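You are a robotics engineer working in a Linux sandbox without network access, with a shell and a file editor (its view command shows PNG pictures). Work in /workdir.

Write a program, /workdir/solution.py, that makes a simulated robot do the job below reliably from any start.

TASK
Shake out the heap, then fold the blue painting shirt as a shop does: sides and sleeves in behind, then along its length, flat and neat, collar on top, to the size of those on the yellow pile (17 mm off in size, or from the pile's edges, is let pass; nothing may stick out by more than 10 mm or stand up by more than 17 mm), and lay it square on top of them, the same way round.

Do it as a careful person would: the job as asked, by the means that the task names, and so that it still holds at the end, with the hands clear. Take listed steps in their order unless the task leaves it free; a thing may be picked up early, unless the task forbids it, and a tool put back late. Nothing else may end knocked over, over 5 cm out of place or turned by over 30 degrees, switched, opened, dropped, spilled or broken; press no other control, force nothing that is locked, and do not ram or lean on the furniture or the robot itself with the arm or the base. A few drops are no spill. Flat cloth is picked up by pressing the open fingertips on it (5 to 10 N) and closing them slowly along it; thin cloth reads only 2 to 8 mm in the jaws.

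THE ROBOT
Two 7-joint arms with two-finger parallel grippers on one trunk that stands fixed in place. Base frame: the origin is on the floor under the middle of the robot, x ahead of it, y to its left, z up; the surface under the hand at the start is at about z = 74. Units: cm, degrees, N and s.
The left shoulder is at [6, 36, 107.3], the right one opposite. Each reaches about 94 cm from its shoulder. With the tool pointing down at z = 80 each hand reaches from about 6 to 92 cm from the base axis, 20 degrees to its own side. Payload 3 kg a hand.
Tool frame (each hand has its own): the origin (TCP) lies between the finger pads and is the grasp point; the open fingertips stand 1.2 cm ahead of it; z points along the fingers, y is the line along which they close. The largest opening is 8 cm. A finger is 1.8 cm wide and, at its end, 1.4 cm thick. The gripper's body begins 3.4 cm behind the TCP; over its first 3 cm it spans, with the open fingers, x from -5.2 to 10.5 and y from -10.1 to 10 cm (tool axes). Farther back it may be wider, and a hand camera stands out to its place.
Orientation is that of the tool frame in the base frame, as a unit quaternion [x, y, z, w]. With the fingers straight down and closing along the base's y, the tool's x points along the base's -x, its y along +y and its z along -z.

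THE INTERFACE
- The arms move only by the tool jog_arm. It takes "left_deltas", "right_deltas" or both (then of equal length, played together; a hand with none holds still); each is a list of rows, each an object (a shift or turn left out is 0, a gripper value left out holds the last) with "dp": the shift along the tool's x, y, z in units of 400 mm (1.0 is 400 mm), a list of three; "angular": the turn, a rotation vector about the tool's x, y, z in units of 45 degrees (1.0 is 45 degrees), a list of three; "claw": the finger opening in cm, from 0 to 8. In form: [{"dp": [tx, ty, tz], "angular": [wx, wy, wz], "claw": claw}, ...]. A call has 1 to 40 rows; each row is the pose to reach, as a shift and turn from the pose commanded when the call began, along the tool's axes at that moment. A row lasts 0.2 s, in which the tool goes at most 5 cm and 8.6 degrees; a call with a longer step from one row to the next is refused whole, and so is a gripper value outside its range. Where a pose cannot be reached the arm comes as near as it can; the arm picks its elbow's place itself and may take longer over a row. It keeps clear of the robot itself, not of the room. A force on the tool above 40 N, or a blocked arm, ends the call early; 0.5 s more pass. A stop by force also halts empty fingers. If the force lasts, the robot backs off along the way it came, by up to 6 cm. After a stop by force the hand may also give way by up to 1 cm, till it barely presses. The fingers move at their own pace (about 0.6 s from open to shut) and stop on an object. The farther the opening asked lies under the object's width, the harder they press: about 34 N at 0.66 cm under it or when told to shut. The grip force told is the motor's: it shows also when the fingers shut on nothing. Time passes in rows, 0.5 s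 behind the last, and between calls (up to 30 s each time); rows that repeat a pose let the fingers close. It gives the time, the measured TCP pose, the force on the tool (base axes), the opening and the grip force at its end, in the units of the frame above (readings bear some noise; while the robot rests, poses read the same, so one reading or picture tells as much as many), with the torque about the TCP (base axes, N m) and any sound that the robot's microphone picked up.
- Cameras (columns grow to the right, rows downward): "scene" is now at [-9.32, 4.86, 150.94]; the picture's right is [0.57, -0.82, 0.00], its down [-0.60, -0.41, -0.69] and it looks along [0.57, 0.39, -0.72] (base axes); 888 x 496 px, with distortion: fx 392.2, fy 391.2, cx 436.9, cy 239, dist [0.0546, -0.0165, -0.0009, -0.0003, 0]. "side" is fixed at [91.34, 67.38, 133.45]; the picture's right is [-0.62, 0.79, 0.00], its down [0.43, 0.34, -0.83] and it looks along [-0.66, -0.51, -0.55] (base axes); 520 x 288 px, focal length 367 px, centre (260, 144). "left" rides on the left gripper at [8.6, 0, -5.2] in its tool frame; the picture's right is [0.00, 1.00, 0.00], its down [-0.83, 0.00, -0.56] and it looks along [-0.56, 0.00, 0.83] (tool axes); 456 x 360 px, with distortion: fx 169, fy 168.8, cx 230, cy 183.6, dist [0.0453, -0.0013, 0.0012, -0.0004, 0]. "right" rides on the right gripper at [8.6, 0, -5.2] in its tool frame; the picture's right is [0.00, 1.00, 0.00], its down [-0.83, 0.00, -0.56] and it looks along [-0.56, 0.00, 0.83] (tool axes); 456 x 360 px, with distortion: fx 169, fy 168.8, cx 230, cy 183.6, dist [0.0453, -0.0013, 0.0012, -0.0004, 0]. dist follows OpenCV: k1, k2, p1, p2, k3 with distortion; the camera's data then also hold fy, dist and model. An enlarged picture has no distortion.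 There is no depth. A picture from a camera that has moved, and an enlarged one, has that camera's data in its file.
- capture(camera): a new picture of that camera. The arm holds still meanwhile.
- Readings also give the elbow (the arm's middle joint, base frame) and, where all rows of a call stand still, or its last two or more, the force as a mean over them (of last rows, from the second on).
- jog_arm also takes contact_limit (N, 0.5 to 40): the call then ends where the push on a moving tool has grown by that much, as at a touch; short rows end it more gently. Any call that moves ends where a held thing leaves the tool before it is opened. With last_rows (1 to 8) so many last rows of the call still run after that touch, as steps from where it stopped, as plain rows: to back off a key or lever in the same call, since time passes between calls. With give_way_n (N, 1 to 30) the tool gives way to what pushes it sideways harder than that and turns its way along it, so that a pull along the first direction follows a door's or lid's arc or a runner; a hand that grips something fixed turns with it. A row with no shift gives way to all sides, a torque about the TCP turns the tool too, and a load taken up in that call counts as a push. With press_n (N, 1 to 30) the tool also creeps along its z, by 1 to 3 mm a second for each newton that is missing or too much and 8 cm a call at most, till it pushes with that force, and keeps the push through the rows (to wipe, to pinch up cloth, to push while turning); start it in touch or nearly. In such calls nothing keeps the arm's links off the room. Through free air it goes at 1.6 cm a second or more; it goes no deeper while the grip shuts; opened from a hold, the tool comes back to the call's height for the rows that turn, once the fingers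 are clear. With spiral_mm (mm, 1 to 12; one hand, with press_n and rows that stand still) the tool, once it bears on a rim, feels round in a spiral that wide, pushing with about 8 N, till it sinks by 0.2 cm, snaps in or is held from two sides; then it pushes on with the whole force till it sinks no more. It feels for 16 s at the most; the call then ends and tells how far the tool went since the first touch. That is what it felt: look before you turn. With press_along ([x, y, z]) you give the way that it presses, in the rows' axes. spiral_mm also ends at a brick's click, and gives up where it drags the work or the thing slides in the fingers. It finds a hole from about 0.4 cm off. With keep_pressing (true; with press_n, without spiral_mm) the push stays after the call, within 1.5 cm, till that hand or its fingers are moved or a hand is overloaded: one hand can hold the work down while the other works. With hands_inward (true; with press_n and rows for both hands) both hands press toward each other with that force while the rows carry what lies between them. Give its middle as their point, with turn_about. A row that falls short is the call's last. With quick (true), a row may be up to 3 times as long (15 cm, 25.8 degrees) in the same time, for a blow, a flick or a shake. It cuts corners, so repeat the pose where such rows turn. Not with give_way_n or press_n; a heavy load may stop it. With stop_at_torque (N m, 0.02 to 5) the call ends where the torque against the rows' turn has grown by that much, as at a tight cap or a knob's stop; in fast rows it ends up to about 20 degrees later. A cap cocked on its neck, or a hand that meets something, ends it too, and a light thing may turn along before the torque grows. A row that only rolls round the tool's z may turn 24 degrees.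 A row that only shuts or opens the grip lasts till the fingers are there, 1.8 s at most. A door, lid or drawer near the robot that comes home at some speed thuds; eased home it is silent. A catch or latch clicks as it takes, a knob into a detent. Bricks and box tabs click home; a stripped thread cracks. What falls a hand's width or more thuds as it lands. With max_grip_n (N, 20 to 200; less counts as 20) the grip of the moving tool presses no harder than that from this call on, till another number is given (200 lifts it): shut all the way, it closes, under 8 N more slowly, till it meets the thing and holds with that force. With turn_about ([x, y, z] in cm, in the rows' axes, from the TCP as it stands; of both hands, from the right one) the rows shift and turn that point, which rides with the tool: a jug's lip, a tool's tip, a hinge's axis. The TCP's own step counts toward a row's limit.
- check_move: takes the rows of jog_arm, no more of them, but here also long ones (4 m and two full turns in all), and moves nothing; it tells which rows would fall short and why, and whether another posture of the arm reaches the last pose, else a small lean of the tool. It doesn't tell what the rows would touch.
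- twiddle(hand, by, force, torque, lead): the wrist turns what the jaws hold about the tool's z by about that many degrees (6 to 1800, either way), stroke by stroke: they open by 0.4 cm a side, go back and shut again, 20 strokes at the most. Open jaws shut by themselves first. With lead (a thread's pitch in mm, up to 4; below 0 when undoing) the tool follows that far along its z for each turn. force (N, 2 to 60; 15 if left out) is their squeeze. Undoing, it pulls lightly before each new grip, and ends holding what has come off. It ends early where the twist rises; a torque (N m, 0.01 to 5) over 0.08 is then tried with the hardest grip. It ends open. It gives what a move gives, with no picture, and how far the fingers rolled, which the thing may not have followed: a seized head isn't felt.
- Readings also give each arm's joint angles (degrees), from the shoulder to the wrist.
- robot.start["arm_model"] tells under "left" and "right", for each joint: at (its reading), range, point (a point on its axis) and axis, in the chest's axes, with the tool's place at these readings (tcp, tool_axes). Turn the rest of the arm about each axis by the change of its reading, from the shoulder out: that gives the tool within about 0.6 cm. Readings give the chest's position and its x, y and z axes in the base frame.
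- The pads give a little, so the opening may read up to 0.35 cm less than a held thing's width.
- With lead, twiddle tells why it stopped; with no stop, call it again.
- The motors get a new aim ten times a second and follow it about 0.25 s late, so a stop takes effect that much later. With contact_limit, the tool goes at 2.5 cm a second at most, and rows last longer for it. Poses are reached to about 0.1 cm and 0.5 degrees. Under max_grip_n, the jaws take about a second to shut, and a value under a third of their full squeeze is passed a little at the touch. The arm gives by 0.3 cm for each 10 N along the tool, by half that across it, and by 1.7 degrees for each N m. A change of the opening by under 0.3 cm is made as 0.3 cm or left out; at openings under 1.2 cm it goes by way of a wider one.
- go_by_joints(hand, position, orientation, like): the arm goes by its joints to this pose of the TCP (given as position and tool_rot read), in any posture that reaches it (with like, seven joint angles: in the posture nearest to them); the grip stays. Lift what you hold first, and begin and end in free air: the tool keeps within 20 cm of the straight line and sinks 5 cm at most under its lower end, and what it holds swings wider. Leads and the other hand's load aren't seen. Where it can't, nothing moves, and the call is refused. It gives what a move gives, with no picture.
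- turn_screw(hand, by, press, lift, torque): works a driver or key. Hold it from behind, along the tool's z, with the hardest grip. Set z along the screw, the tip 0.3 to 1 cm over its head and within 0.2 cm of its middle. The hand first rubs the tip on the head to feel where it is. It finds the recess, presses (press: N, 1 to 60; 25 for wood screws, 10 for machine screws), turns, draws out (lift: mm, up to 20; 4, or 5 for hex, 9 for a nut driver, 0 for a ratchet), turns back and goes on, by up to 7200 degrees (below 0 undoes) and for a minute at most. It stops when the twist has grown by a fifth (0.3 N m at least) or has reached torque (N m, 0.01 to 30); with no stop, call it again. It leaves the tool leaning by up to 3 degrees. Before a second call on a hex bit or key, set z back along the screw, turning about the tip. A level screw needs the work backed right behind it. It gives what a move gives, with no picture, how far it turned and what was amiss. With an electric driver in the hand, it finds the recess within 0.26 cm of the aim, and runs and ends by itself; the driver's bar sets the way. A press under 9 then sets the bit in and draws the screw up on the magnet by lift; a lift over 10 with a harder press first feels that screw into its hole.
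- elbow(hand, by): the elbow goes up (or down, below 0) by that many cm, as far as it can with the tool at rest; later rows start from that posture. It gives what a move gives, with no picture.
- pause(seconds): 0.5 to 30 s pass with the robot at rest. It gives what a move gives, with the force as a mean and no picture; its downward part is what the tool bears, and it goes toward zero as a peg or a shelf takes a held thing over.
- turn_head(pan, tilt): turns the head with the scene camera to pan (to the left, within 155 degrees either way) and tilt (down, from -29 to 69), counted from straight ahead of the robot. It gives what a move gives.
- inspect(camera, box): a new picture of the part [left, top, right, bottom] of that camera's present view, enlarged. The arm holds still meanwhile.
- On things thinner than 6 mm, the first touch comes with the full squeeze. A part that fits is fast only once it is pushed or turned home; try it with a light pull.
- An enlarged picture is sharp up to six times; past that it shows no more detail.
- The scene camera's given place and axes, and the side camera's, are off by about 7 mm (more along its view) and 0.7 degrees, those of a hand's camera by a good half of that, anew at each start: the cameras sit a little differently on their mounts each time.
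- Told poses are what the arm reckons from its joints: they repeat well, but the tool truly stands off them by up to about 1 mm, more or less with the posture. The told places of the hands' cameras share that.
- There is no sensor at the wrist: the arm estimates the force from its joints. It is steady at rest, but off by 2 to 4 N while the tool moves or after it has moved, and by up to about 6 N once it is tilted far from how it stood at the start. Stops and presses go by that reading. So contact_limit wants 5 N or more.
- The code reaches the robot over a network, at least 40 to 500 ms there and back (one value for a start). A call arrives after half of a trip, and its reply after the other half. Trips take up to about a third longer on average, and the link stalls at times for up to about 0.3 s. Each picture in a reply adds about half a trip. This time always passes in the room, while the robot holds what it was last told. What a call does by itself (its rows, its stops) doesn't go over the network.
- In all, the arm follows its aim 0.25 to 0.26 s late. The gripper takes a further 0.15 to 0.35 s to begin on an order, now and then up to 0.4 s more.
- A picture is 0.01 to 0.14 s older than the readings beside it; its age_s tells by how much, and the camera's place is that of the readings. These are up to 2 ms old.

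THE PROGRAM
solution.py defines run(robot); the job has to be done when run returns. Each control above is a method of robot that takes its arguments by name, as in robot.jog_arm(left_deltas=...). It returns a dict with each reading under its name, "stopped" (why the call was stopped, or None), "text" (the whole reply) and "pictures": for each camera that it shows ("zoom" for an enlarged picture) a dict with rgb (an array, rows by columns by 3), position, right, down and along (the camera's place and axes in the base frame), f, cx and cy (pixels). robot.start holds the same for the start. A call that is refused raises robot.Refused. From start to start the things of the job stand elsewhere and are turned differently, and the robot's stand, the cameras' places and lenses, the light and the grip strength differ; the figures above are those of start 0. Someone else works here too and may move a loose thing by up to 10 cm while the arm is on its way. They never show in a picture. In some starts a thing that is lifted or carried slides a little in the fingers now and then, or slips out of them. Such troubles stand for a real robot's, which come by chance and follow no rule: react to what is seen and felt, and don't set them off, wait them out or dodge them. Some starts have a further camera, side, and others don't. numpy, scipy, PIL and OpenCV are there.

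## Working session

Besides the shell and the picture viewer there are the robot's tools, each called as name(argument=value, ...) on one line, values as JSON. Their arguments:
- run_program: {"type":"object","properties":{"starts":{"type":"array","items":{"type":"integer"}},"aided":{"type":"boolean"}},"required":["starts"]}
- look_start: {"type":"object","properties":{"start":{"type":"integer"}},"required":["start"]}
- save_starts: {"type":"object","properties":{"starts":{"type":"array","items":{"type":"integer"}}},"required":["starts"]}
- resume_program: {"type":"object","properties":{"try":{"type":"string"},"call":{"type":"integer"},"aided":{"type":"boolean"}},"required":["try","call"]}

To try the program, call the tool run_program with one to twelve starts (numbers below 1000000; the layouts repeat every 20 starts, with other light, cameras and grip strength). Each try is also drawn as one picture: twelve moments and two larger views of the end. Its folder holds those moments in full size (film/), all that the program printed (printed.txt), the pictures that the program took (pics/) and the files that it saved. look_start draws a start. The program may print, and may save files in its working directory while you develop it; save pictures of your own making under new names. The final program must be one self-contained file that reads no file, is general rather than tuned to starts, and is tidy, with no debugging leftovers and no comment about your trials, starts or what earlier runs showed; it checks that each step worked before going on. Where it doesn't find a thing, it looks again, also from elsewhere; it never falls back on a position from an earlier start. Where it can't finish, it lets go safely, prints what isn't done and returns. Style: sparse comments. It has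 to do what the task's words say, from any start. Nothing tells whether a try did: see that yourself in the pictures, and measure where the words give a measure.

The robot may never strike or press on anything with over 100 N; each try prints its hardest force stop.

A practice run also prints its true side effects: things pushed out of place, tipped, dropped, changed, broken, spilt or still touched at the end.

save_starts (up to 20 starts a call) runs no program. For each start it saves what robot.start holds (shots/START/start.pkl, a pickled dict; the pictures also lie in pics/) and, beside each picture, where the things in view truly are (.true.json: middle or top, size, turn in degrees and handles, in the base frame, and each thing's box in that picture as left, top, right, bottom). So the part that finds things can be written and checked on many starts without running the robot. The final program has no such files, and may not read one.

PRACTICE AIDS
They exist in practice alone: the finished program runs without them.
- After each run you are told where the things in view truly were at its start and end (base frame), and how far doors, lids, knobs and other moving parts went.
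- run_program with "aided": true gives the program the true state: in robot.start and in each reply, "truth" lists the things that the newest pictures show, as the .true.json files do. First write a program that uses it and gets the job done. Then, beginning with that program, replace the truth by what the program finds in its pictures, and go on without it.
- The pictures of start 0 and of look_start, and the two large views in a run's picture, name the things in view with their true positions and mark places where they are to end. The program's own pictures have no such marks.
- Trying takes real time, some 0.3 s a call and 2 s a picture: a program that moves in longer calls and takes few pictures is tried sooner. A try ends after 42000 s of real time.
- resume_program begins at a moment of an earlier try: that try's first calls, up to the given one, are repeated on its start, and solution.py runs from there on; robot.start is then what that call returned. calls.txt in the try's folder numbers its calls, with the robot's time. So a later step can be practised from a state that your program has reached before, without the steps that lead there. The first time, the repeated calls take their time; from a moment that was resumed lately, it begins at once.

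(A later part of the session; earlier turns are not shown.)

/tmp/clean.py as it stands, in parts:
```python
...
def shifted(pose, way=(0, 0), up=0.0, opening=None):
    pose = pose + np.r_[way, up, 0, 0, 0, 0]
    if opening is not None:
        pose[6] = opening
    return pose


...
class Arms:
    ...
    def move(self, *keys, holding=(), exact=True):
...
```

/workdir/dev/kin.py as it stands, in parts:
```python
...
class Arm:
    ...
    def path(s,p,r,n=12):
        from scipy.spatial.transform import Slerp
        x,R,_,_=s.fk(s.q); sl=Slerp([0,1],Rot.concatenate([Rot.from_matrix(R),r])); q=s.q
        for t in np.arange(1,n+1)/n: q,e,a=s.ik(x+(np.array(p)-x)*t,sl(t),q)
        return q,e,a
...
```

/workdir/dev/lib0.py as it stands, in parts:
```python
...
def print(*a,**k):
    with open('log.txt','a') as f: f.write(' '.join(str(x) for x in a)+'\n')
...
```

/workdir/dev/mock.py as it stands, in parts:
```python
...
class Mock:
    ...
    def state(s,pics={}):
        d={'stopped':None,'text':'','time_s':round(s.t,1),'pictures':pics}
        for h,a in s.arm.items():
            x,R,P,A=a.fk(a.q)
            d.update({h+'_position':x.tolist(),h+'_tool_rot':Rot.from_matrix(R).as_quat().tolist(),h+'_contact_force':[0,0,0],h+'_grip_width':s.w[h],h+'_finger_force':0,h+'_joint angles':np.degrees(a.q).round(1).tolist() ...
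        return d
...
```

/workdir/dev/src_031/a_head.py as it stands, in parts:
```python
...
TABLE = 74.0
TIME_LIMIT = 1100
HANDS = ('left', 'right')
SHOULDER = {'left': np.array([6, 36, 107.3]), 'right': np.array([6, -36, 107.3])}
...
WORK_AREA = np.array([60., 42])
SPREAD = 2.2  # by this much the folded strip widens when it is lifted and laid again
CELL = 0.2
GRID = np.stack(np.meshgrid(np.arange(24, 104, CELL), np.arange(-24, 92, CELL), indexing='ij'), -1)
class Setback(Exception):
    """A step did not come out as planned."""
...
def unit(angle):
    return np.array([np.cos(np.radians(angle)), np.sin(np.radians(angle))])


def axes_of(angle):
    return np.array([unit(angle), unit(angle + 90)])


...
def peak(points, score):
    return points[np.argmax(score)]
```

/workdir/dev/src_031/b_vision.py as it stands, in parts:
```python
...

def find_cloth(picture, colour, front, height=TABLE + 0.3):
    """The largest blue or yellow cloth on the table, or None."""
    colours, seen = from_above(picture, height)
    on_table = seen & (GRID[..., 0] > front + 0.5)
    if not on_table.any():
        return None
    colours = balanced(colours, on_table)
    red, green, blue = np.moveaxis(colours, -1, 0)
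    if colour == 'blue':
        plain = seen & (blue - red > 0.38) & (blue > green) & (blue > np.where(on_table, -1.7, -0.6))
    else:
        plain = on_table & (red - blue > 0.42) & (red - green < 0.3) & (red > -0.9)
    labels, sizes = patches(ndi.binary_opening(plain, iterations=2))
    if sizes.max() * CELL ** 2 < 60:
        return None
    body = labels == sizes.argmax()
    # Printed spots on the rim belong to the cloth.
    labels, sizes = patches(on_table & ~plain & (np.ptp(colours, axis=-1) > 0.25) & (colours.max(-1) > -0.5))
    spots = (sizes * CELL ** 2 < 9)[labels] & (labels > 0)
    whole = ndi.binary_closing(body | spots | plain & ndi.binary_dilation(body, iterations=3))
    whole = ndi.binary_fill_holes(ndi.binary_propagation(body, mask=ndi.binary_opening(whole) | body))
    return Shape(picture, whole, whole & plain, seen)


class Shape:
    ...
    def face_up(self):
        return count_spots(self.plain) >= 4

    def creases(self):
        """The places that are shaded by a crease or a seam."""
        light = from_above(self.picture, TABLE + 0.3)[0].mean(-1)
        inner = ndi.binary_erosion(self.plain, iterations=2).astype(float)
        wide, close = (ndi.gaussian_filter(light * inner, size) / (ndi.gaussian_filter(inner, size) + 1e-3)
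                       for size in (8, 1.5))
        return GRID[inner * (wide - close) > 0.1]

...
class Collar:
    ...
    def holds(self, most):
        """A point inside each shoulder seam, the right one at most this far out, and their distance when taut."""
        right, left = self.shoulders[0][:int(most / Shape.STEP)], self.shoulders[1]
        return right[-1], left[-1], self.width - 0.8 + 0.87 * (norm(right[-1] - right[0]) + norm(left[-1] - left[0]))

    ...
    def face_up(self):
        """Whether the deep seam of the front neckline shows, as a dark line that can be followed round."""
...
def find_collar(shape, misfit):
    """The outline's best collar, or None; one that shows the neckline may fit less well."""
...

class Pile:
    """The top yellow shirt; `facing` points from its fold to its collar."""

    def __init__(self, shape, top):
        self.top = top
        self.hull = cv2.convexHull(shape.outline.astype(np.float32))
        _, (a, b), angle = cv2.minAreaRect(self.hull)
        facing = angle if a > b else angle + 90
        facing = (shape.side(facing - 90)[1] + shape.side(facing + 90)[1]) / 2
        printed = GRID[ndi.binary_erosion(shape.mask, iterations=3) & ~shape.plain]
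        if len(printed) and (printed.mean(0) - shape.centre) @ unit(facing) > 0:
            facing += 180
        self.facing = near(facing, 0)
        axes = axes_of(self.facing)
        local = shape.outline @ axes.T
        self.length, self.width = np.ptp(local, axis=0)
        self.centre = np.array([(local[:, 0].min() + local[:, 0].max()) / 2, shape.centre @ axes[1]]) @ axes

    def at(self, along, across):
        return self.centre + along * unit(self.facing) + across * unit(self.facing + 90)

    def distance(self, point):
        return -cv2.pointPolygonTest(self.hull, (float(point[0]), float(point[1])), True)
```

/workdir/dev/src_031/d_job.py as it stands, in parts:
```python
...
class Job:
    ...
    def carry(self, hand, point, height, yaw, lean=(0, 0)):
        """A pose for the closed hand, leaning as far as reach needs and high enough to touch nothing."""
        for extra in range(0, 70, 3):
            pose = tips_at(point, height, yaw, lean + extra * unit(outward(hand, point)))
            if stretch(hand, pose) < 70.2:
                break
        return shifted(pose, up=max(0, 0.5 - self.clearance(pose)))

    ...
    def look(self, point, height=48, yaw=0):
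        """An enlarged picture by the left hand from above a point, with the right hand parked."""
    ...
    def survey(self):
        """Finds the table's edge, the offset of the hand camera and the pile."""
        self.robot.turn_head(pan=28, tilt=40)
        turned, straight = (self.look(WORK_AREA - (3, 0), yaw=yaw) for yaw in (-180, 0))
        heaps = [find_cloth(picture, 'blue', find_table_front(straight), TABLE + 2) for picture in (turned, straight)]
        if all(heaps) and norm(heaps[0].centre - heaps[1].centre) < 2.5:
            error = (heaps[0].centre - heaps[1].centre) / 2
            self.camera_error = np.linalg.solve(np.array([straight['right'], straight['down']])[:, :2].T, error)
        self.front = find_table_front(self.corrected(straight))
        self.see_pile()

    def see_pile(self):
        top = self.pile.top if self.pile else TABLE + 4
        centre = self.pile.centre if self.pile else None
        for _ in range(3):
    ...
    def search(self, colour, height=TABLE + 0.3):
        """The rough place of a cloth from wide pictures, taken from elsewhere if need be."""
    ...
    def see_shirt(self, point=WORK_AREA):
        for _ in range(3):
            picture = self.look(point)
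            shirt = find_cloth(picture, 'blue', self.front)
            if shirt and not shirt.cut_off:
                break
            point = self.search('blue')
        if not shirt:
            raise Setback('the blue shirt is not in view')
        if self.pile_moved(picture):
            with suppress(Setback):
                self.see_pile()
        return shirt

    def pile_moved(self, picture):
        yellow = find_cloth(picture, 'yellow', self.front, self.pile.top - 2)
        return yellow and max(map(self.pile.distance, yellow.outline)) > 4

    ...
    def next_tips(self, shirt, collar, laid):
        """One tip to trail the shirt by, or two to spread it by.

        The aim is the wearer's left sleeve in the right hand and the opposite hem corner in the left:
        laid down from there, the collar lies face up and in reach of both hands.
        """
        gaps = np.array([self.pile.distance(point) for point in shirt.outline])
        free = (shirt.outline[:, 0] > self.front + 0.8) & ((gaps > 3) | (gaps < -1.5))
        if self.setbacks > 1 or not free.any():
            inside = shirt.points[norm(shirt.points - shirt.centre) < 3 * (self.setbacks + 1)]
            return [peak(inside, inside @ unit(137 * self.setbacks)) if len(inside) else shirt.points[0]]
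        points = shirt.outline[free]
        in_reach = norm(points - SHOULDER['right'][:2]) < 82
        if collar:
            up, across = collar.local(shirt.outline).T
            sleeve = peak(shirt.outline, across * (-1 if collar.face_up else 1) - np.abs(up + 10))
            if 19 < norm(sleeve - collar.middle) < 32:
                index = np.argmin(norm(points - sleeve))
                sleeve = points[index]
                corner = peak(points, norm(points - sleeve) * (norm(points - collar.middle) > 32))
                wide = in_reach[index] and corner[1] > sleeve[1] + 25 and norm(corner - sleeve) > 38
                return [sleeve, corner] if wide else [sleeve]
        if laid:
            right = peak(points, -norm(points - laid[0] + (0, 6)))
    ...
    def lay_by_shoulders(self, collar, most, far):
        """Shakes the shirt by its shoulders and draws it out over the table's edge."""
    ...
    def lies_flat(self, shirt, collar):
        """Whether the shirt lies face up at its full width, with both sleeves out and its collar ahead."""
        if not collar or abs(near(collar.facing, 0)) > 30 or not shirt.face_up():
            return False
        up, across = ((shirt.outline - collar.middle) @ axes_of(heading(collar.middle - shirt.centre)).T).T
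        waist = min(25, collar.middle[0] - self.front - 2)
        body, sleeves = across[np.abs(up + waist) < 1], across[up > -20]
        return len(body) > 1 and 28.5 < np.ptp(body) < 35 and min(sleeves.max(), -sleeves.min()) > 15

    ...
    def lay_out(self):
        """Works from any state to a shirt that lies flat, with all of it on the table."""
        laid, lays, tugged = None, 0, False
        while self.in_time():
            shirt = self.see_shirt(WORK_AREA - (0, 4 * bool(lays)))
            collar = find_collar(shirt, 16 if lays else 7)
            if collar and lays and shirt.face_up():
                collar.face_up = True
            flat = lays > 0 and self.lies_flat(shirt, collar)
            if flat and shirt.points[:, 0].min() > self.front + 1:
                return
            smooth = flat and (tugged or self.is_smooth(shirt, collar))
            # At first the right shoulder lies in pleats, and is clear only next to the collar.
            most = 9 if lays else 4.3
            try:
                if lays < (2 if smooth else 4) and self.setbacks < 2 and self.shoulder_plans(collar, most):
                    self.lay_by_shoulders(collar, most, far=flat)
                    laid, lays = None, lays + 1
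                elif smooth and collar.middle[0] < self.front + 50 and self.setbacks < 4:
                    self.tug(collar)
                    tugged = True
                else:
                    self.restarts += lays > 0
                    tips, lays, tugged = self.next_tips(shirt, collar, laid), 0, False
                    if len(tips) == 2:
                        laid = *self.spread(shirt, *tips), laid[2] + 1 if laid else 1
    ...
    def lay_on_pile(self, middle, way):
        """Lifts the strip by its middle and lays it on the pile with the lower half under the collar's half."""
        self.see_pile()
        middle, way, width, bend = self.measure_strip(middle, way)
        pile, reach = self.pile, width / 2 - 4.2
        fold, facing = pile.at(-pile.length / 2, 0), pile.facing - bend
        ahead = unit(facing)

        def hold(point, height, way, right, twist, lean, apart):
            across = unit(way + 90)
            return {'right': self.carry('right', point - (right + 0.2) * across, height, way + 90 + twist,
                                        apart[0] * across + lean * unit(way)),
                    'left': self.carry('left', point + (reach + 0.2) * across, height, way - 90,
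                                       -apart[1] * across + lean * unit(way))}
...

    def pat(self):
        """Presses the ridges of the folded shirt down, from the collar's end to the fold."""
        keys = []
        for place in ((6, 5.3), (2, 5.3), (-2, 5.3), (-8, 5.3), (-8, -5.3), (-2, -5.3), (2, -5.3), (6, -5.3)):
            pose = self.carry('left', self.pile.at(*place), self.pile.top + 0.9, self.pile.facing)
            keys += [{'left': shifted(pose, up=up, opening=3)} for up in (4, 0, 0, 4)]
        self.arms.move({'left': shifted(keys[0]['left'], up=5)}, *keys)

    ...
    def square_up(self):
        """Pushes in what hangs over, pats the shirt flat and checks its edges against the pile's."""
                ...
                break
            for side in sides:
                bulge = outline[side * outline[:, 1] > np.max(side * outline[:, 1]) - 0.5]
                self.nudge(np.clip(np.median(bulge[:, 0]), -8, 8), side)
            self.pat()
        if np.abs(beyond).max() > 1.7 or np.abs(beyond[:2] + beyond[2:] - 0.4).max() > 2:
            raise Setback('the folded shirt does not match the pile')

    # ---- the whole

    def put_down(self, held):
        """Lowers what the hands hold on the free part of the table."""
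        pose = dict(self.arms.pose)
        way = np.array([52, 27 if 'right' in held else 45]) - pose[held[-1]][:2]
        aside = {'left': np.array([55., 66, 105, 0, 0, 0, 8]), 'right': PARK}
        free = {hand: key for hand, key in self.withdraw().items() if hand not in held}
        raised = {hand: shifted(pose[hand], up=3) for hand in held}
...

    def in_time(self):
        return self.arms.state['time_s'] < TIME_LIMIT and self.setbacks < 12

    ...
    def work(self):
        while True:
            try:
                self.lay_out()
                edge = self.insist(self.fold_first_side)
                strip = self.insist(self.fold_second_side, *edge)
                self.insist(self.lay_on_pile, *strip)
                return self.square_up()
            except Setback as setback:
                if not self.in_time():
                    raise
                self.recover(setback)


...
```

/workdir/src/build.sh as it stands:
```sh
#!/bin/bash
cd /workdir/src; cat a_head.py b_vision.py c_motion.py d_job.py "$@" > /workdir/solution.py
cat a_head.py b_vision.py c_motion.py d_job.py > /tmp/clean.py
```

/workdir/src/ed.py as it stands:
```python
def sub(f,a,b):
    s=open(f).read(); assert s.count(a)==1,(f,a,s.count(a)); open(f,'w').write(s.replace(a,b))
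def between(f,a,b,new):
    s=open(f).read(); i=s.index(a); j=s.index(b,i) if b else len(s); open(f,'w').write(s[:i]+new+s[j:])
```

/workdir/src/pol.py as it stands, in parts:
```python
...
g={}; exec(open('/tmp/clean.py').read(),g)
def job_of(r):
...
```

View /workdir/dev/v.jpg

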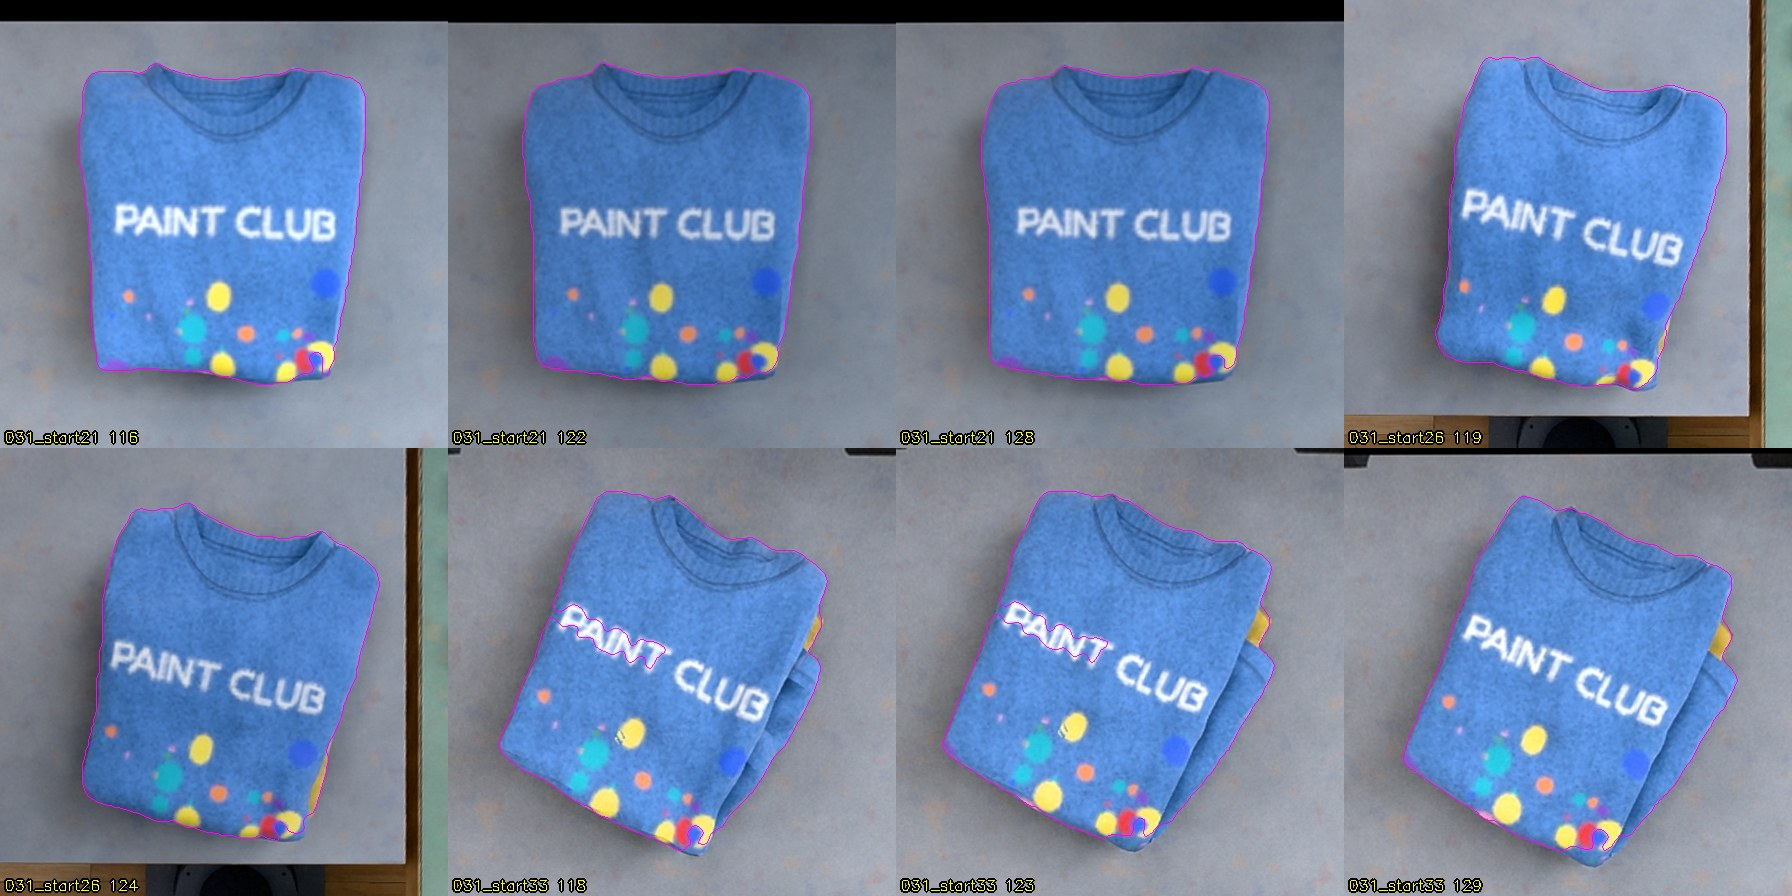

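```bash
cd /workdir/src; cat > /tmp/e.py <<'E'
from ed import *
d='d_job.py'; b='b_vision.py'
sub('a_head.py','TIME_LIMIT = 1100\n','TIME_LIMIT = 1200\nTIME_TO_REFOLD = 400\n')
sub('a_head.py','SPREAD = 2.2 ','SPREAD = 2.3 ')
sub(b,'''    def creases(self):''','''    def is_folded(self):
        _, sides, _ = cv2.minAreaRect(self.outline.astype(np.float32))
        return min(sides) < 24 and len(self.points) * CELL ** 2 > 0.81 * np.prod(sides) and self.face_up()

    def creases(self):''')
sub(b,'''class Pile:''','''def largest_step(points):
    """The largest step in the sides of a folded shirt, from its points along and across the pile."""
    rows = np.round((points[:, 0] - points[:, 0].min()) / 0.4).astype(int)
    steps = [0]
    for side in (-1, 1):
        edge = ndi.grey_closing(ndi.maximum(side * points[:, 1], rows, np.arange(rows.max() + 1)), 9)[10:]
        steps.extend((edge[:-8] - 2 * edge[4:-4] + edge[8:])[edge[8:] > np.median(edge) - 2.2])
    return max(steps)


class Pile:''')
sub(d,'''        gaps = np.array([self.pile.distance(point) for point in shirt.outline])
''','''        if shirt.is_folded():
            clear = np.array([point for point in shirt.points[::7] if abs(self.pile.distance(point)) > 2])
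            return [peak(clear, clear @ unit(45 + 25 * self.setbacks))]
        gaps = np.array([self.pile.distance(point) for point in shirt.outline])
''')
sub(d,'- np.abs(up + 10))','- 0.4 * np.abs(up + 13))')
sub(d,'28.5 < np.ptp(body) < 35','27.5 < np.ptp(body) < 35')
sub(d,'''            collar = find_collar(shirt, 16 if lays else 7)
''','''            collar = None if shirt.is_folded() else find_collar(shirt, 16 if lays else 7)
''')
sub(d,'''                    self.lay_by_shoulders(collar, most, far=flat)
''','''                    self.lay_by_shoulders(collar, most, far=lays > 0 and collar.holds(most)[2] > 19)
''')
sub(d,'pile.at(-pile.length / 2, 0)','pile.at(-pile.length / 2, -0.2)')
between(d,'    def pat(self):','    # ---- the whole','''    def pat(self, places, across):
        """Presses the ridges of the folded shirt down, along one side and back along the other."""
        keys = []
        for place in [(along, across) for along in places] + [(along, -across) for along in places[::-1]]:
            pose = self.carry('left', self.pile.at(*place), self.pile.top + 0.9, self.pile.facing)
            keys += [{'left': shifted(pose, up=up, opening=3)} for up in (4, 0, 0, 4)]
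        self.arms.move({'left': shifted(keys[0]['left'], up=5)}, *keys)

    def check_result(self):
        pile = self.pile
        picture = self.look(pile.centre, 36)
        shirt = find_cloth(picture, 'blue', self.front, pile.top + 1.5)
        if not shirt or not shirt.face_up() or self.pile_moved(picture, 2):
            raise Setback('the shirt does not lie face up on the pile')
        points = (GRID[ndi.binary_opening(shirt.plain)] - pile.centre) @ axes_of(pile.facing).T
        beyond = np.array([points.max(0), -points.min(0)]) - (pile.length / 2, pile.width / 2)
        if np.abs(beyond).max() > 1.5 or np.abs(beyond.sum(0)).max() > 1.6:
            raise Setback('the folded shirt does not match the pile')
        if largest_step(points) > 1:
            raise Setback('a layer sticks out of the folded shirt')

''')
sub(d,'''                return self.square_up()
            except Setback as setback:
                if not self.in_time():
''','''                self.pat((6, 2, -2, -8), 5.3)
                self.pat((4, 0, -5), -4.4)
                return self.check_result()
            except Setback as setback:
                if not self.in_time(TIME_TO_REFOLD):
''')
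sub(d,'''    def in_time(self):
        return self.arms.state['time_s'] < TIME_LIMIT and''','''    def in_time(self, needed=0):
        return self.arms.state['time_s'] + needed < TIME_LIMIT and''')
sub(d,'''    def pile_moved(self, picture):
        yellow = find_cloth(picture, 'yellow', self.front, self.pile.top - 2)
        return yellow and max(map(self.pile.distance, yellow.outline)) > 4''','''    def pile_moved(self, picture, margin):
        yellow = find_cloth(picture, 'yellow', self.front, self.pile.top - 2, least=25)
        return yellow and max(map(self.pile.distance, yellow.outline)) > margin''')
sub(d,'if self.pile_moved(picture):','if self.pile_moved(picture, 4):')
sub(b,'height=TABLE + 0.3):\n    """The largest blue or yellow cloth on the table, or None."""','height=TABLE + 0.3, least=60):\n    """The largest blue or yellow cloth on the table, or None if its area is under the least."""')
sub(b,'CELL ** 2 < 60:','CELL ** 2 < least:')
E
PYTHONPATH=. python3 /tmp/e.py; ./build.sh; cat > /tmp/t.py <<'E'
import sys; sys.path.insert(0,'/workdir/src')
from pol import *
for r in sys.argv[1:]:
    j,E,pic=job_of(r); e=[e for e in E if 'see_pile/look' in e[1]][-1]
    j.pile=p=g['Pile'](g['find_cloth'](pic(e[0]),'yellow',j.front,76.2),78.2); print('pile',p.centre,p.facing,p.length,p.width)
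    for e in E:
        if not re.search('inspect.*(see_shirt|see_result|check_result)',e[1]): continue
        sh=g['find_cloth'](pic(e[0]),'blue',j.front); s=''
        if 'result' in e[1]:
            s2=g['find_cloth'](pic(e[0]),'blue',j.front,79.7)
            pts=(g['GRID'][ndi.binary_opening(s2.plain)]-p.centre)@g['axes_of'](p.facing).T
            s='beyond %s step %.2f moved %s'%((np.array([pts.max(0),-pts.min(0)])-(p.length/2,p.width/2)).round(1).tolist(),g['largest_step'](pts),j.pile_moved(pic(e[0]),2))
        sd=cv2.minAreaRect(sh.outline.astype(np.float32))[1]
        print(r,e[0],e[1][13:30],'folded',sh.is_folded(),np.round(sd,1),s)
E
python3 /tmp/t.py 031_start21 031_start26 031_start33 031_start57; python3 pol.py 031_start57:85,98,109,122 031_start21:81,48 031_start26:84,51 031_start33:83,74,49
```

```text
pile [67.15783499  7.16668715] -2.8901367 22.605518883673604 19.144189411677186
031_start21 18 see_shirt/look folded False [16.4 24. ] 
031_start21 32 see_shirt/look folded False [47.3 18.1] 
031_start21 48 see_shirt/look folded False [49.1 32.9] 
031_start21 61 see_shirt/look folded False [35.  36.8] 
031_start21 72 see_shirt/look folded False [37.1 33. ] 
031_start21 81 see_shirt/look folded False [34.7 44.2] 
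031_start21 84 fold_first_side/s folded False [34.7 44.2] 
031_start21 93 fold_second_side/ folded False [25.5 43.6] 
031_start21 103 lay_on_pile/measu folded True [44.3 18.6] 
031_start21 116 square_up/see_res folded False [24.  26.8] beyond [[-0.2, 0.8], [0.1, 0.2]] step 0.40 moved None
031_start21 122 square_up/see_res folded False [24.2 26.8] beyond [[-0.2, 1.0], [0.2, -0.0]] step 0.93 moved None
031_start21 128 square_up/see_res folded False [24.2 26.8] beyond [[-0.2, 1.3], [0.2, -0.3]] step 0.92 moved None
pile [51.05329731  1.59986753] -11.188477 22.5886379917648 18.831754580827468
031_start26 18 see_shirt/look folded False [17.2 23.9] 
031_start26 36 see_shirt/look folded False [49.2 19.8] 
031_start26 51 see_shirt/look folded False [49.6 31.2] 
031_start26 63 see_shirt/look folded False [35.1 39.3] 
031_start26 75 see_shirt/look folded False [41.3 34. ] 
031_start26 84 see_shirt/look folded False [40.7 43.5] 
031_start26 86 fold_first_side/s folded False [40.7 43.5] 
031_start26 95 fold_second_side/ folded False [44.3 33.3] 
031_start26 105 lay_on_pile/measu folded True [43.9 17.9] 
031_start26 119 square_up/see_res folded True [22.5 26.5] beyond [[-0.2, -0.2], [-0.0, 0.2]] step 0.35 moved None
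031_start26 124 square_up/see_res folded True [22.6 26.8] beyond [[-0.3, 0.4], [0.2, -0.3]] step 0.51 moved None
pile [66.25511072  7.25905347] -26.682129 22.877086831258538 19.079510047709775
031_start33 18 see_shirt/look folded False [17.5 24.3] 
031_start33 33 see_shirt/look folded False [50. 21.] 
031_start33 49 see_shirt/look folded False [33.7 49.5] 
031_start33 62 see_shirt/look folded False [35.  37.5] 
031_start33 74 see_shirt/look folded False [43.  40.1] 
031_start33 83 see_shirt/look folded False [45.  39.2] 
031_start33 85 fold_first_side/s folded False [45.  39.2] 
031_start33 94 fold_second_side/ folded False [44. 34.] 
031_start33 104 lay_on_pile/measu folded True [17.7 44.5] 
031_start33 118 square_up/see_res folded True [23.5 27.1] beyond [[-0.0, 0.3], [-0.1, 0.4]] step 1.88 moved None
031_start33 123 square_up/see_res folded False [24.  27.4] beyond [[0.4, 0.8], [0.0, 0.5]] step 2.41 moved None
031_start33 129 square_up/see_res folded False [24.2 27.4] beyond [[0.4, 0.8], [0.1, 0.5]] step 2.86 moved None
pile [62.63544871  8.76620895] 22.565414 23.135384686219744 19.49168388279569
031_start57 18 see_shirt/look folded False [17.6 24.4] 
031_start57 36 see_shirt/look folded False [48.9 16.9] 
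031_start57 52 see_shirt/look folded False [50.2 34. ] 
031_start57 64 see_shirt/look folded False [33.8 37.3] 
031_start57 76 see_shirt/look folded False [46.9 29.8] 
031_start57 85 see_shirt/look folded False [41.5 44.4] 
031_start57 98 see_shirt/look folded False [25.8 47.6] 
031_start57 109 see_shirt/look folded False [49.8 20. ] 
031_start57 122 see_shirt/look folded False [27.8 50.6] 
```

View /workdir/dev/v.jpg

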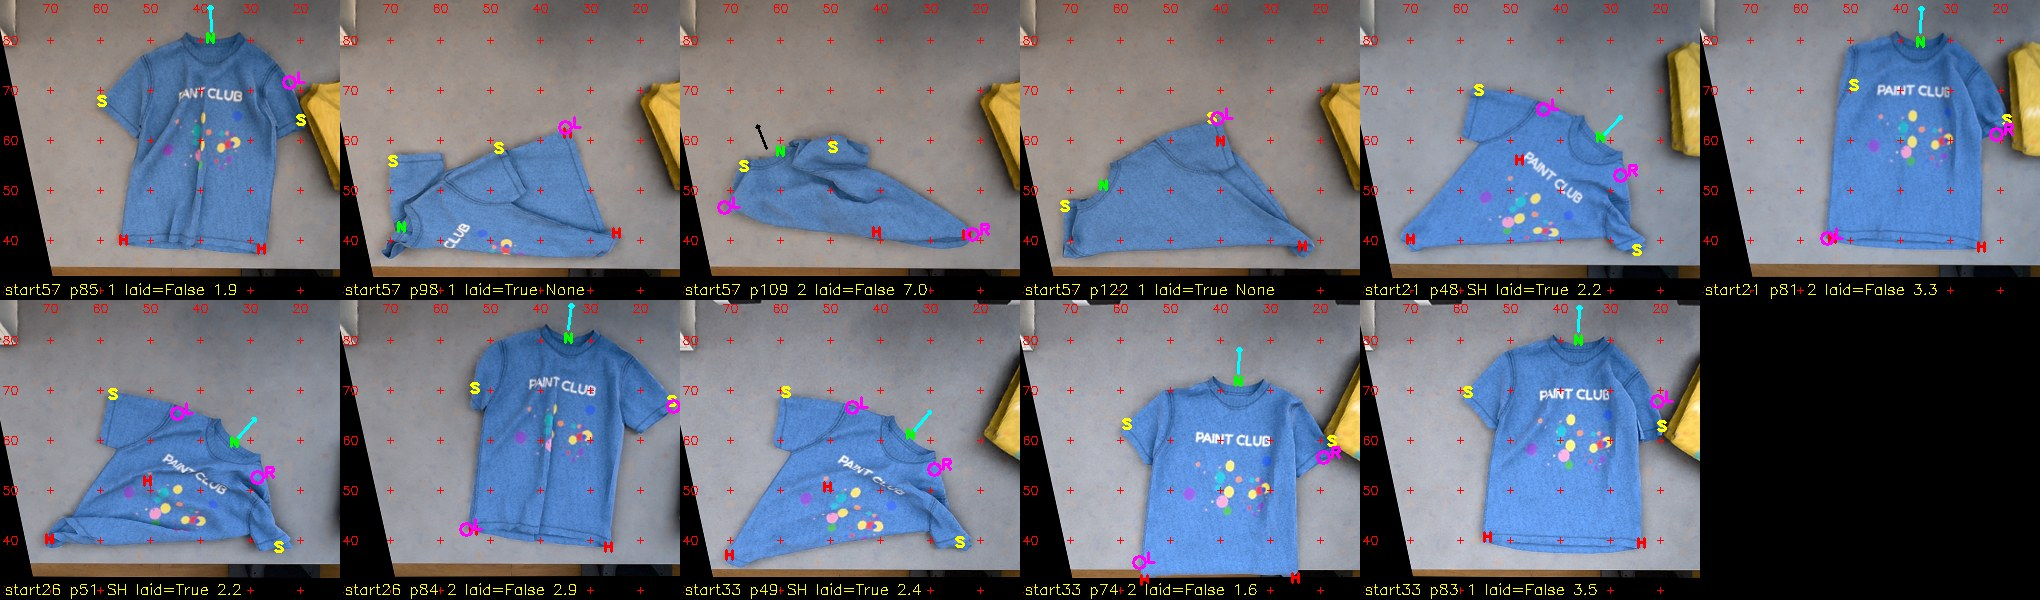

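```bash
cd /workdir/src; cat > /tmp/t3.py <<'E'
import sys; sys.path.insert(0,'/workdir/src')
from pol import *
np.set_printoptions(linewidth=250,precision=1,suppress=True)
for r in sys.argv[1:]:
    j,E,pic=job_of(r); e=[e for e in E if 'see_pile/look' in e[1]][-1]
    j.pile=p=g['Pile'](g['find_cloth'](pic(e[0]),'yellow',j.front,76.2),78.2)
    e=[e for e in E if 'result' in e[1]][-1]
    s2=g['find_cloth'](pic(e[0]),'blue',j.front,79.7)
    points=(g['GRID'][ndi.binary_opening(s2.plain)]-p.centre)@g['axes_of'](p.facing).T
    rows = np.round((points[:, 0] - points[:, 0].min()) / 0.4).astype(int)
    for side in (-1,1):
        edge = ndi.grey_closing(ndi.maximum(side * points[:, 1], rows, np.arange(rows.max() + 1)), 9)
        print(r,side,edge)
E
python3 /tmp/t3.py 031_start21 031_start26 031_start33
```

```text
031_start21 -1 [3.7 3.7 3.7 3.7 3.7 4.6 5.2 5.6 7.8 8.  8.2 8.2 8.2 8.3 8.3 8.3 8.4 8.4 8.4 8.6 8.6 8.6 8.6 8.7 8.7 8.7 8.8 8.8 8.8 8.8 9.  9.  9.  9.  9.  9.  9.  9.  9.  9.2 9.2 9.2 9.3 9.3 9.3 9.3 9.2 9.2 9.2 9.2 9.1 9.1 9.1 9.1 9.1 9.1 9.1]
031_start21 1 [ 9.3  9.3  9.3  9.3  9.3  9.4  9.6  9.6  9.6  9.6  9.7  9.7  9.7  9.7  9.8  9.8  9.8  9.8  9.8  9.8  9.8  9.9  9.9  9.9 10.  10.  10.  10.  10.  10.1 10.3 10.3 10.3 10.3 10.6 10.6 10.6 10.6 10.8 10.9 10.9 10.9 10.8 10.8 10.8 10.6 10.6 10.4 10.4
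 10.3 10.1  9.9  9.5  9.5  9.5  9.5  9.5]
031_start26 -1 [4.  4.  4.  4.  4.  4.7 7.1 7.2 7.2 7.2 7.2 7.2 7.3 7.4 7.5 7.5 7.6 7.6 7.8 7.8 7.8 8.  8.1 8.2 8.3 8.3 8.4 8.4 8.4 8.5 8.6 8.8 8.8 8.8 8.8 8.8 8.8 8.8 8.8 8.8 8.9 9.  9.  9.  9.  9.1 9.1 9.1 9.1 9.  8.9 8.9 8.6 8.6 8.6 8.6 8.6]
031_start26 1 [8.7 8.7 8.7 8.7 8.7 8.8 8.8 8.9 8.9 8.9 8.8 8.8 8.8 8.8 8.8 8.8 8.8 8.8 8.8 8.8 8.8 8.8 8.9 8.9 9.  9.1 9.1 9.1 9.1 9.2 9.3 9.4 9.4 9.5 9.6 9.7 9.8 9.8 9.8 9.8 9.8 9.8 9.8 9.8 9.8 9.7 9.7 9.6 9.5 9.4 9.2 9.1 9.  9.  9.  9.  9. ]
031_start33 -1 [ 3.6  3.6  3.6  3.6  3.6  3.6  4.4  4.7  8.1  8.2  8.2  8.3  8.4  8.6  8.6  8.7  8.9  8.9  9.1  9.1  9.2  9.3  9.4  9.5  9.5  9.6  9.6  9.6  9.6  9.6  9.6  9.6  9.6  9.7  9.7  9.8  9.9 10.  10.  10.  10.  10.   9.8  9.6  8.3  7.   7.   7.   6.9
  6.9  6.9  6.9  6.9  6.8  6.8  6.8  6.8  6.8  6.8]
031_start33 1 [ 8.7  8.7  8.7  8.7  8.7  8.8  8.8  8.9  8.9  8.9  9.   9.1  9.1  9.1  9.1  9.1  9.1  9.2  9.2  9.2  9.2  9.3  9.3  9.4  9.5  9.5  9.5  9.6  9.7  9.7  9.8  9.8  9.8  9.8  9.9  9.9  9.9 10.1 10.1 10.2 10.3 10.2 10.2 10.1 10.  10.  10.  10.  10.
 10.   9.9  9.8  9.7  9.7  9.6  9.6  9.6  9.6  9.6]
```

```bash
cd /workdir/src; cat > /tmp/e.py <<'E'
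from ed import *
d='d_job.py'; b='b_vision.py'
between(b,'        edge = ndi.grey_closing','    return max(steps)','''        edge = ndi.maximum(side * points[:, 1], rows, np.arange(rows.max() + 1))
        edge = ndi.grey_closing(np.pad(edge, (0, 9)), 9)[10:]
        steps.extend((edge[:-8] - 2 * edge[4:-4] + edge[8:])[edge[8:] > 6])
''')
sub(b,'min(sides) < 24 and','min(sides) < 27 and')
sub(d,'collar = None if shirt.is_folded() else','collar = None if not lays and shirt.is_folded() else')
sub(d,'''                self.see_pile()
        return shirt
''','''                self.see_pile()
        if self.pile.distance(shirt.centre) < 0:
            return find_cloth(picture, 'blue', self.front, self.pile.top + 1.5) or shirt
        return shirt
''')
E
PYTHONPATH=. python3 /tmp/e.py; ./build.sh; python3 /tmp/t.py 031_start21 031_start26 031_start33 | grep -E "see_res|True"; cat mock2.py | head -80; cat tf.py
```

```text
031_start21 93 fold_second_side/ folded True [25.5 43.6] 
031_start21 103 lay_on_pile/measu folded True [44.3 18.6] 
031_start21 116 square_up/see_res folded True [24.  26.8] beyond [[-0.2, 0.8], [0.1, 0.2]] step 0.40 moved None
031_start21 122 square_up/see_res folded True [24.2 26.8] beyond [[-0.2, 1.0], [0.2, -0.0]] step 0.28 moved None
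031_start21 128 square_up/see_res folded True [24.2 26.8] beyond [[-0.2, 1.3], [0.2, -0.3]] step 0.22 moved None
031_start26 105 lay_on_pile/measu folded True [43.9 17.9] 
031_start26 119 square_up/see_res folded True [22.5 26.5] beyond [[-0.2, -0.2], [-0.0, 0.2]] step 0.35 moved None
031_start26 124 square_up/see_res folded True [22.6 26.8] beyond [[-0.3, 0.4], [0.2, -0.3]] step 0.27 moved None
031_start33 104 lay_on_pile/measu folded True [17.7 44.5] 
031_start33 118 square_up/see_res folded True [23.5 27.1] beyond [[-0.0, 0.3], [-0.1, 0.4]] step 1.88 moved None
031_start33 123 square_up/see_res folded True [24.  27.4] beyond [[0.4, 0.8], [0.0, 0.5]] step 2.77 moved None
031_start33 129 square_up/see_res folded True [24.2 27.4] beyond [[0.4, 0.8], [0.1, 0.5]] step 2.86 moved None
import sys, pickle, numpy as np, cv2, os, inspect as insp
from scipy.spatial.transform import Rotation as Rot
sys.path.insert(0,'/workdir/dev')
from kin import Arm
from vis import project
from piles import P as PILES
def U(a): return np.array([np.cos(np.radians(a)),np.sin(np.radians(a))])
def H(v): return np.degrees(np.arctan2(v[1],v[0]))
NECK=[(-5.6,1.2),(-4.7,0),(-3.3,.7),(-1.5,1.15),(1.5,1.15),(3.3,.7),(4.7,0),(5.6,1.2)]
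FLAT=[(-15.5,43.5),(-15,18),(-17.5,18),(-16,6),(-13.3,4.6)]+NECK+[(13.3,4.6),(16,6),(17.5,18),(15,18),(15.5,43.5)]
ONCE=[(-15.5,43.5),(-19,25),(-14.5,17.2),(-18.5,19.8),(-24.3,11.7),(-13.3,4.6)]+NECK+[(13.3,4.6),(24.3,11.7)]
AFOLD=[(-15.5,43.5),(-15,18),(-17.5,18),(-16,6),(-13.3,4.6)]+NECK+[(9.2,2.8),(9.2,43.5)]
STRIP=[(-9.2,43.5),(-9.2,2.8)]+NECK+[(9.2,2.8),(9.2,43.5)]
PACK=[(-8.6,22.3),(-9.2,1)]+NECK+[(9.2,1),(8.6,22.3)]
def place(shape,neck,facing):
    s=np.array(shape,float); return np.array(neck)+s[:,:1]*U(facing-90)-s[:,1:]*U(facing)
SPOTS=[(-6,14),(-2,14),(2,14),(6,14),(6,18),(-3,20),(1,19),(4,25),(-4,27)]
def seg(p,q,n=7): return np.linspace(p,q,n)
class Mock:
    class Refused(Exception): pass
    def __init__(s,k,wrong=False,mirror=False,verbose=False):
        s.start=pickle.load(open(f'/workdir/shots/{k}/start.pkl','rb')); s.t=0; s.k=k; s.v=verbose
        s.arm={h:Arm(h,s.start) for h in ('left','right')}; s.w={'left':8,'right':8}
        s.poly=np.array([(46,30),(50,45),(60,48),(66,40),(60,28)],float); s.spots=[]; s.wrong=wrong; s.mirror=mirror; s.checks=0
        s.err=np.array([.3,-.25,0]); s.warn=[]; s.mingap={}
    def where(s):
        return [f.function for f in insp.stack() if f.filename.endswith('solution.py')]
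    def state(s,pics={}):
        d={'stopped':None,'text':'','time_s':round(s.t,1),'pictures':pics}
        for h,a in s.arm.items():
            x,R,P,A=a.fk(a.q)
            d.update({h+'_position':x.tolist(),h+'_tool_rot':Rot.from_matrix(R).as_quat().tolist(),h+'_contact_force':[0,0,0],h+'_grip_width':s.w[h],h+'_finger_force':0,h+'_joint angles':np.degrees(a.q).round(1).tolist(),h+'_elbow':P[3].tolist()})
        return d
    def gap(s):
        pts=[];rad=[]
        for a in s.arm.values():
            x,R,P,A=a.fk(a.q); z=R[:,2]; F=x-21*z; W=F+(P[5]-F)-A[5]*((P[5]-F)@A[5]); E=P[3]-A[3]*((P[3]-P[1])@A[3])
            parts=[(seg(P[1],E),7),(seg(E,W),6.5),(seg(W,F,3),5.5),(seg(F-5*z,x-12*z),5),(seg(x-6.5*z-R[:,1]*7,x-6.5*z+R[:,1]*7),3.2),(seg(x-6*z,x-6*z+R[:,0]*8.5,3),2)]
            pts.append(np.vstack([p for p,_ in parts])); rad.append(np.concatenate([[r]*len(p) for p,r in parts]))
        return (np.linalg.norm(pts[0][:,None]-pts[1][None],axis=2)-rad[0][:,None]-rad[1][None]).min()
    def play(s,rows,quick=False,long=False):
        n=len(next(iter(rows.values()))); assert 1<=n<=40 and all(len(r)==n for r in rows.values()),n
        o={h:s.arm[h].fk(s.arm[h].q)[:2] for h in rows}; last={h:(np.zeros(3),Rot.identity()) for h in rows}; worst={}; gap=99
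        for i in range(n):
            for h,r in rows.items():
                a=s.arm[h]; dp=np.array(r[i].get('dp',[0,0,0]))*40; dr=Rot.from_rotvec(np.array(r[i].get('angular',[0,0,0]))*np.pi/4)
                m=3 if quick else 1
                if not long: assert np.linalg.norm(dp-last[h][0])<=5*m and np.degrees((last[h][1].inv()*dr).magnitude())<=8.6*m,(h,i,dp,last[h][0])
                last[h]=(dp,dr); tgt=(o[h][0]+o[h][1]@dp,Rot.from_matrix(o[h][1])*dr)
                a.q,e,an=a.path(*tgt,2) if long else a.ik(*tgt,it=25)
                if e>.3 or an>1.5: worst[h]=max(worst.get(h,(0,)),(round(float(e),1),round(float(an),1),i,np.degrees(a.q).round().tolist()))
                if 'claw' in r[i] and not long: assert 0<=r[i]['claw']<=8; s.w[h]=max(r[i]['claw'],.4)
            gap=min(gap,s.gap())
        return n,worst,gap
    def jog_arm(s,left_deltas=None,right_deltas=None,quick=False,**kw):
        rows={h:r for h,r in (('left',left_deltas),('right',right_deltas)) if r}; was=dict(s.w)
        before={h:np.array(s.state()[h+'_position'][:2]) for h in s.arm}
        if 'feel_height' in s.where() and 'contact_limit' in kw: rows={'left':rows['left'][:19]}
        n,worst,gap=s.play(rows,quick); wh=s.where(); tag='/'.join(w for w in wh[::-1] if w not in('run','work','jog','move'))
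        if worst: s.warn.append(f'SHORT {tag} {worst}')
        if gap<2: s.warn.append(f'GAP {tag} {gap:.1f}')
        s.t+=(.45 if 'press_n' in kw else .2)*n+.7+('press_n' in kw)*1.3
        st=s.state(); L,R=np.array(st['left_position'][:2]),np.array(st['right_position'][:2])
        if s.v: print(f'{s.t:6.1f} {tag:45s} n={n} gap={gap:.0f}',np.round(st['left_position'],1),np.round(st['right_position'],1))
        if 'trail' in wh and st['left_position'][2]<80: s.poly=np.array([L+(3,-2),L+(-3,2),(40,36),(43,26),(52,32)]); s.spots=[]
        if any(was[h]<1 and s.w[h]>1 for h in s.w):
            L,R=before['left'],before['right']
            if 'lay_diagonal' in wh:
                a=H(L-R); f=a-38.6-90; s.poly=place(ONCE,(0,0),f); s.poly+=R-2*U(a)-s.poly[-1]
                if s.mirror: d=(s.poly-(L+R)/2)@U(a); s.poly=s.poly-2*d[:,None]*U(a); s.mirror=False
            elif 'turn_round' in wh or ('lay_flat' in wh and 'tug' not in wh):
                f=H(L-R)-90; s.neck=((L+R)/2+4.9*U(f),f); s.set(FLAT,'lay_flat' in wh); s.wrong=False
            elif 'tug' in wh: s.neck=(L+2.7*U(s.neck[1]),s.neck[1]); s.set(FLAT,True)
            elif 'fold_behind' in wh:
                f=H(L-R); first=not hasattr(s,'first'); s.first=1
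                s.neck=(L+3.7*U(f)+(7.5 if first else -7.5)*U(f+90),f); s.set(AFOLD if first else STRIP,True)
            elif 'lay_on_pile' in wh:
                f=H(L-R)-90; s.neck=((L+R)/2+20.3*U(f),f); s.poly=place(PACK,*s.neck); s.spots=[]; s.z=79.2
        return st
    z=74.3
"""Kinematic check of the folding on all layouts with the scripted mock."""
import sys,os; os.environ['OPENBLAS_NUM_THREADS']='1'
from mock2 import *
import traceback
for k in sys.argv[2:]:
    g={}; exec(compile(open('/tmp/clean.py').read(),'solution.py','exec'),g); m=Mock(int(k),verbose='v' in sys.argv[1]); j=g['Job'](m)
    try:
        j.survey(); y=np.clip(j.pile.hull[:,0,1].max()+5,22,29)
        m.neck=(np.array([83.,y+11.5]),-3); m.set(FLAT,True); sh=j.see_shirt(); c=g['find_collar'](sh,16)
        e=j.fold_first_side(); s=j.fold_second_side(*e); j.lay_on_pile(*s)
        for side in (1,-1): j.nudge(6,side)
        j.pat(); print(k,'ok',np.round(e[0],1),e[1],'t',round(m.t),'checks',m.checks,np.round(j.see_result()[1],1))
    except Exception: print(k,traceback.format_exc()[-500:])
    [print('    ',w[:200]) for w in m.warn if not w.startswith('GAP') or float(w.split()[-1])<-1]
```

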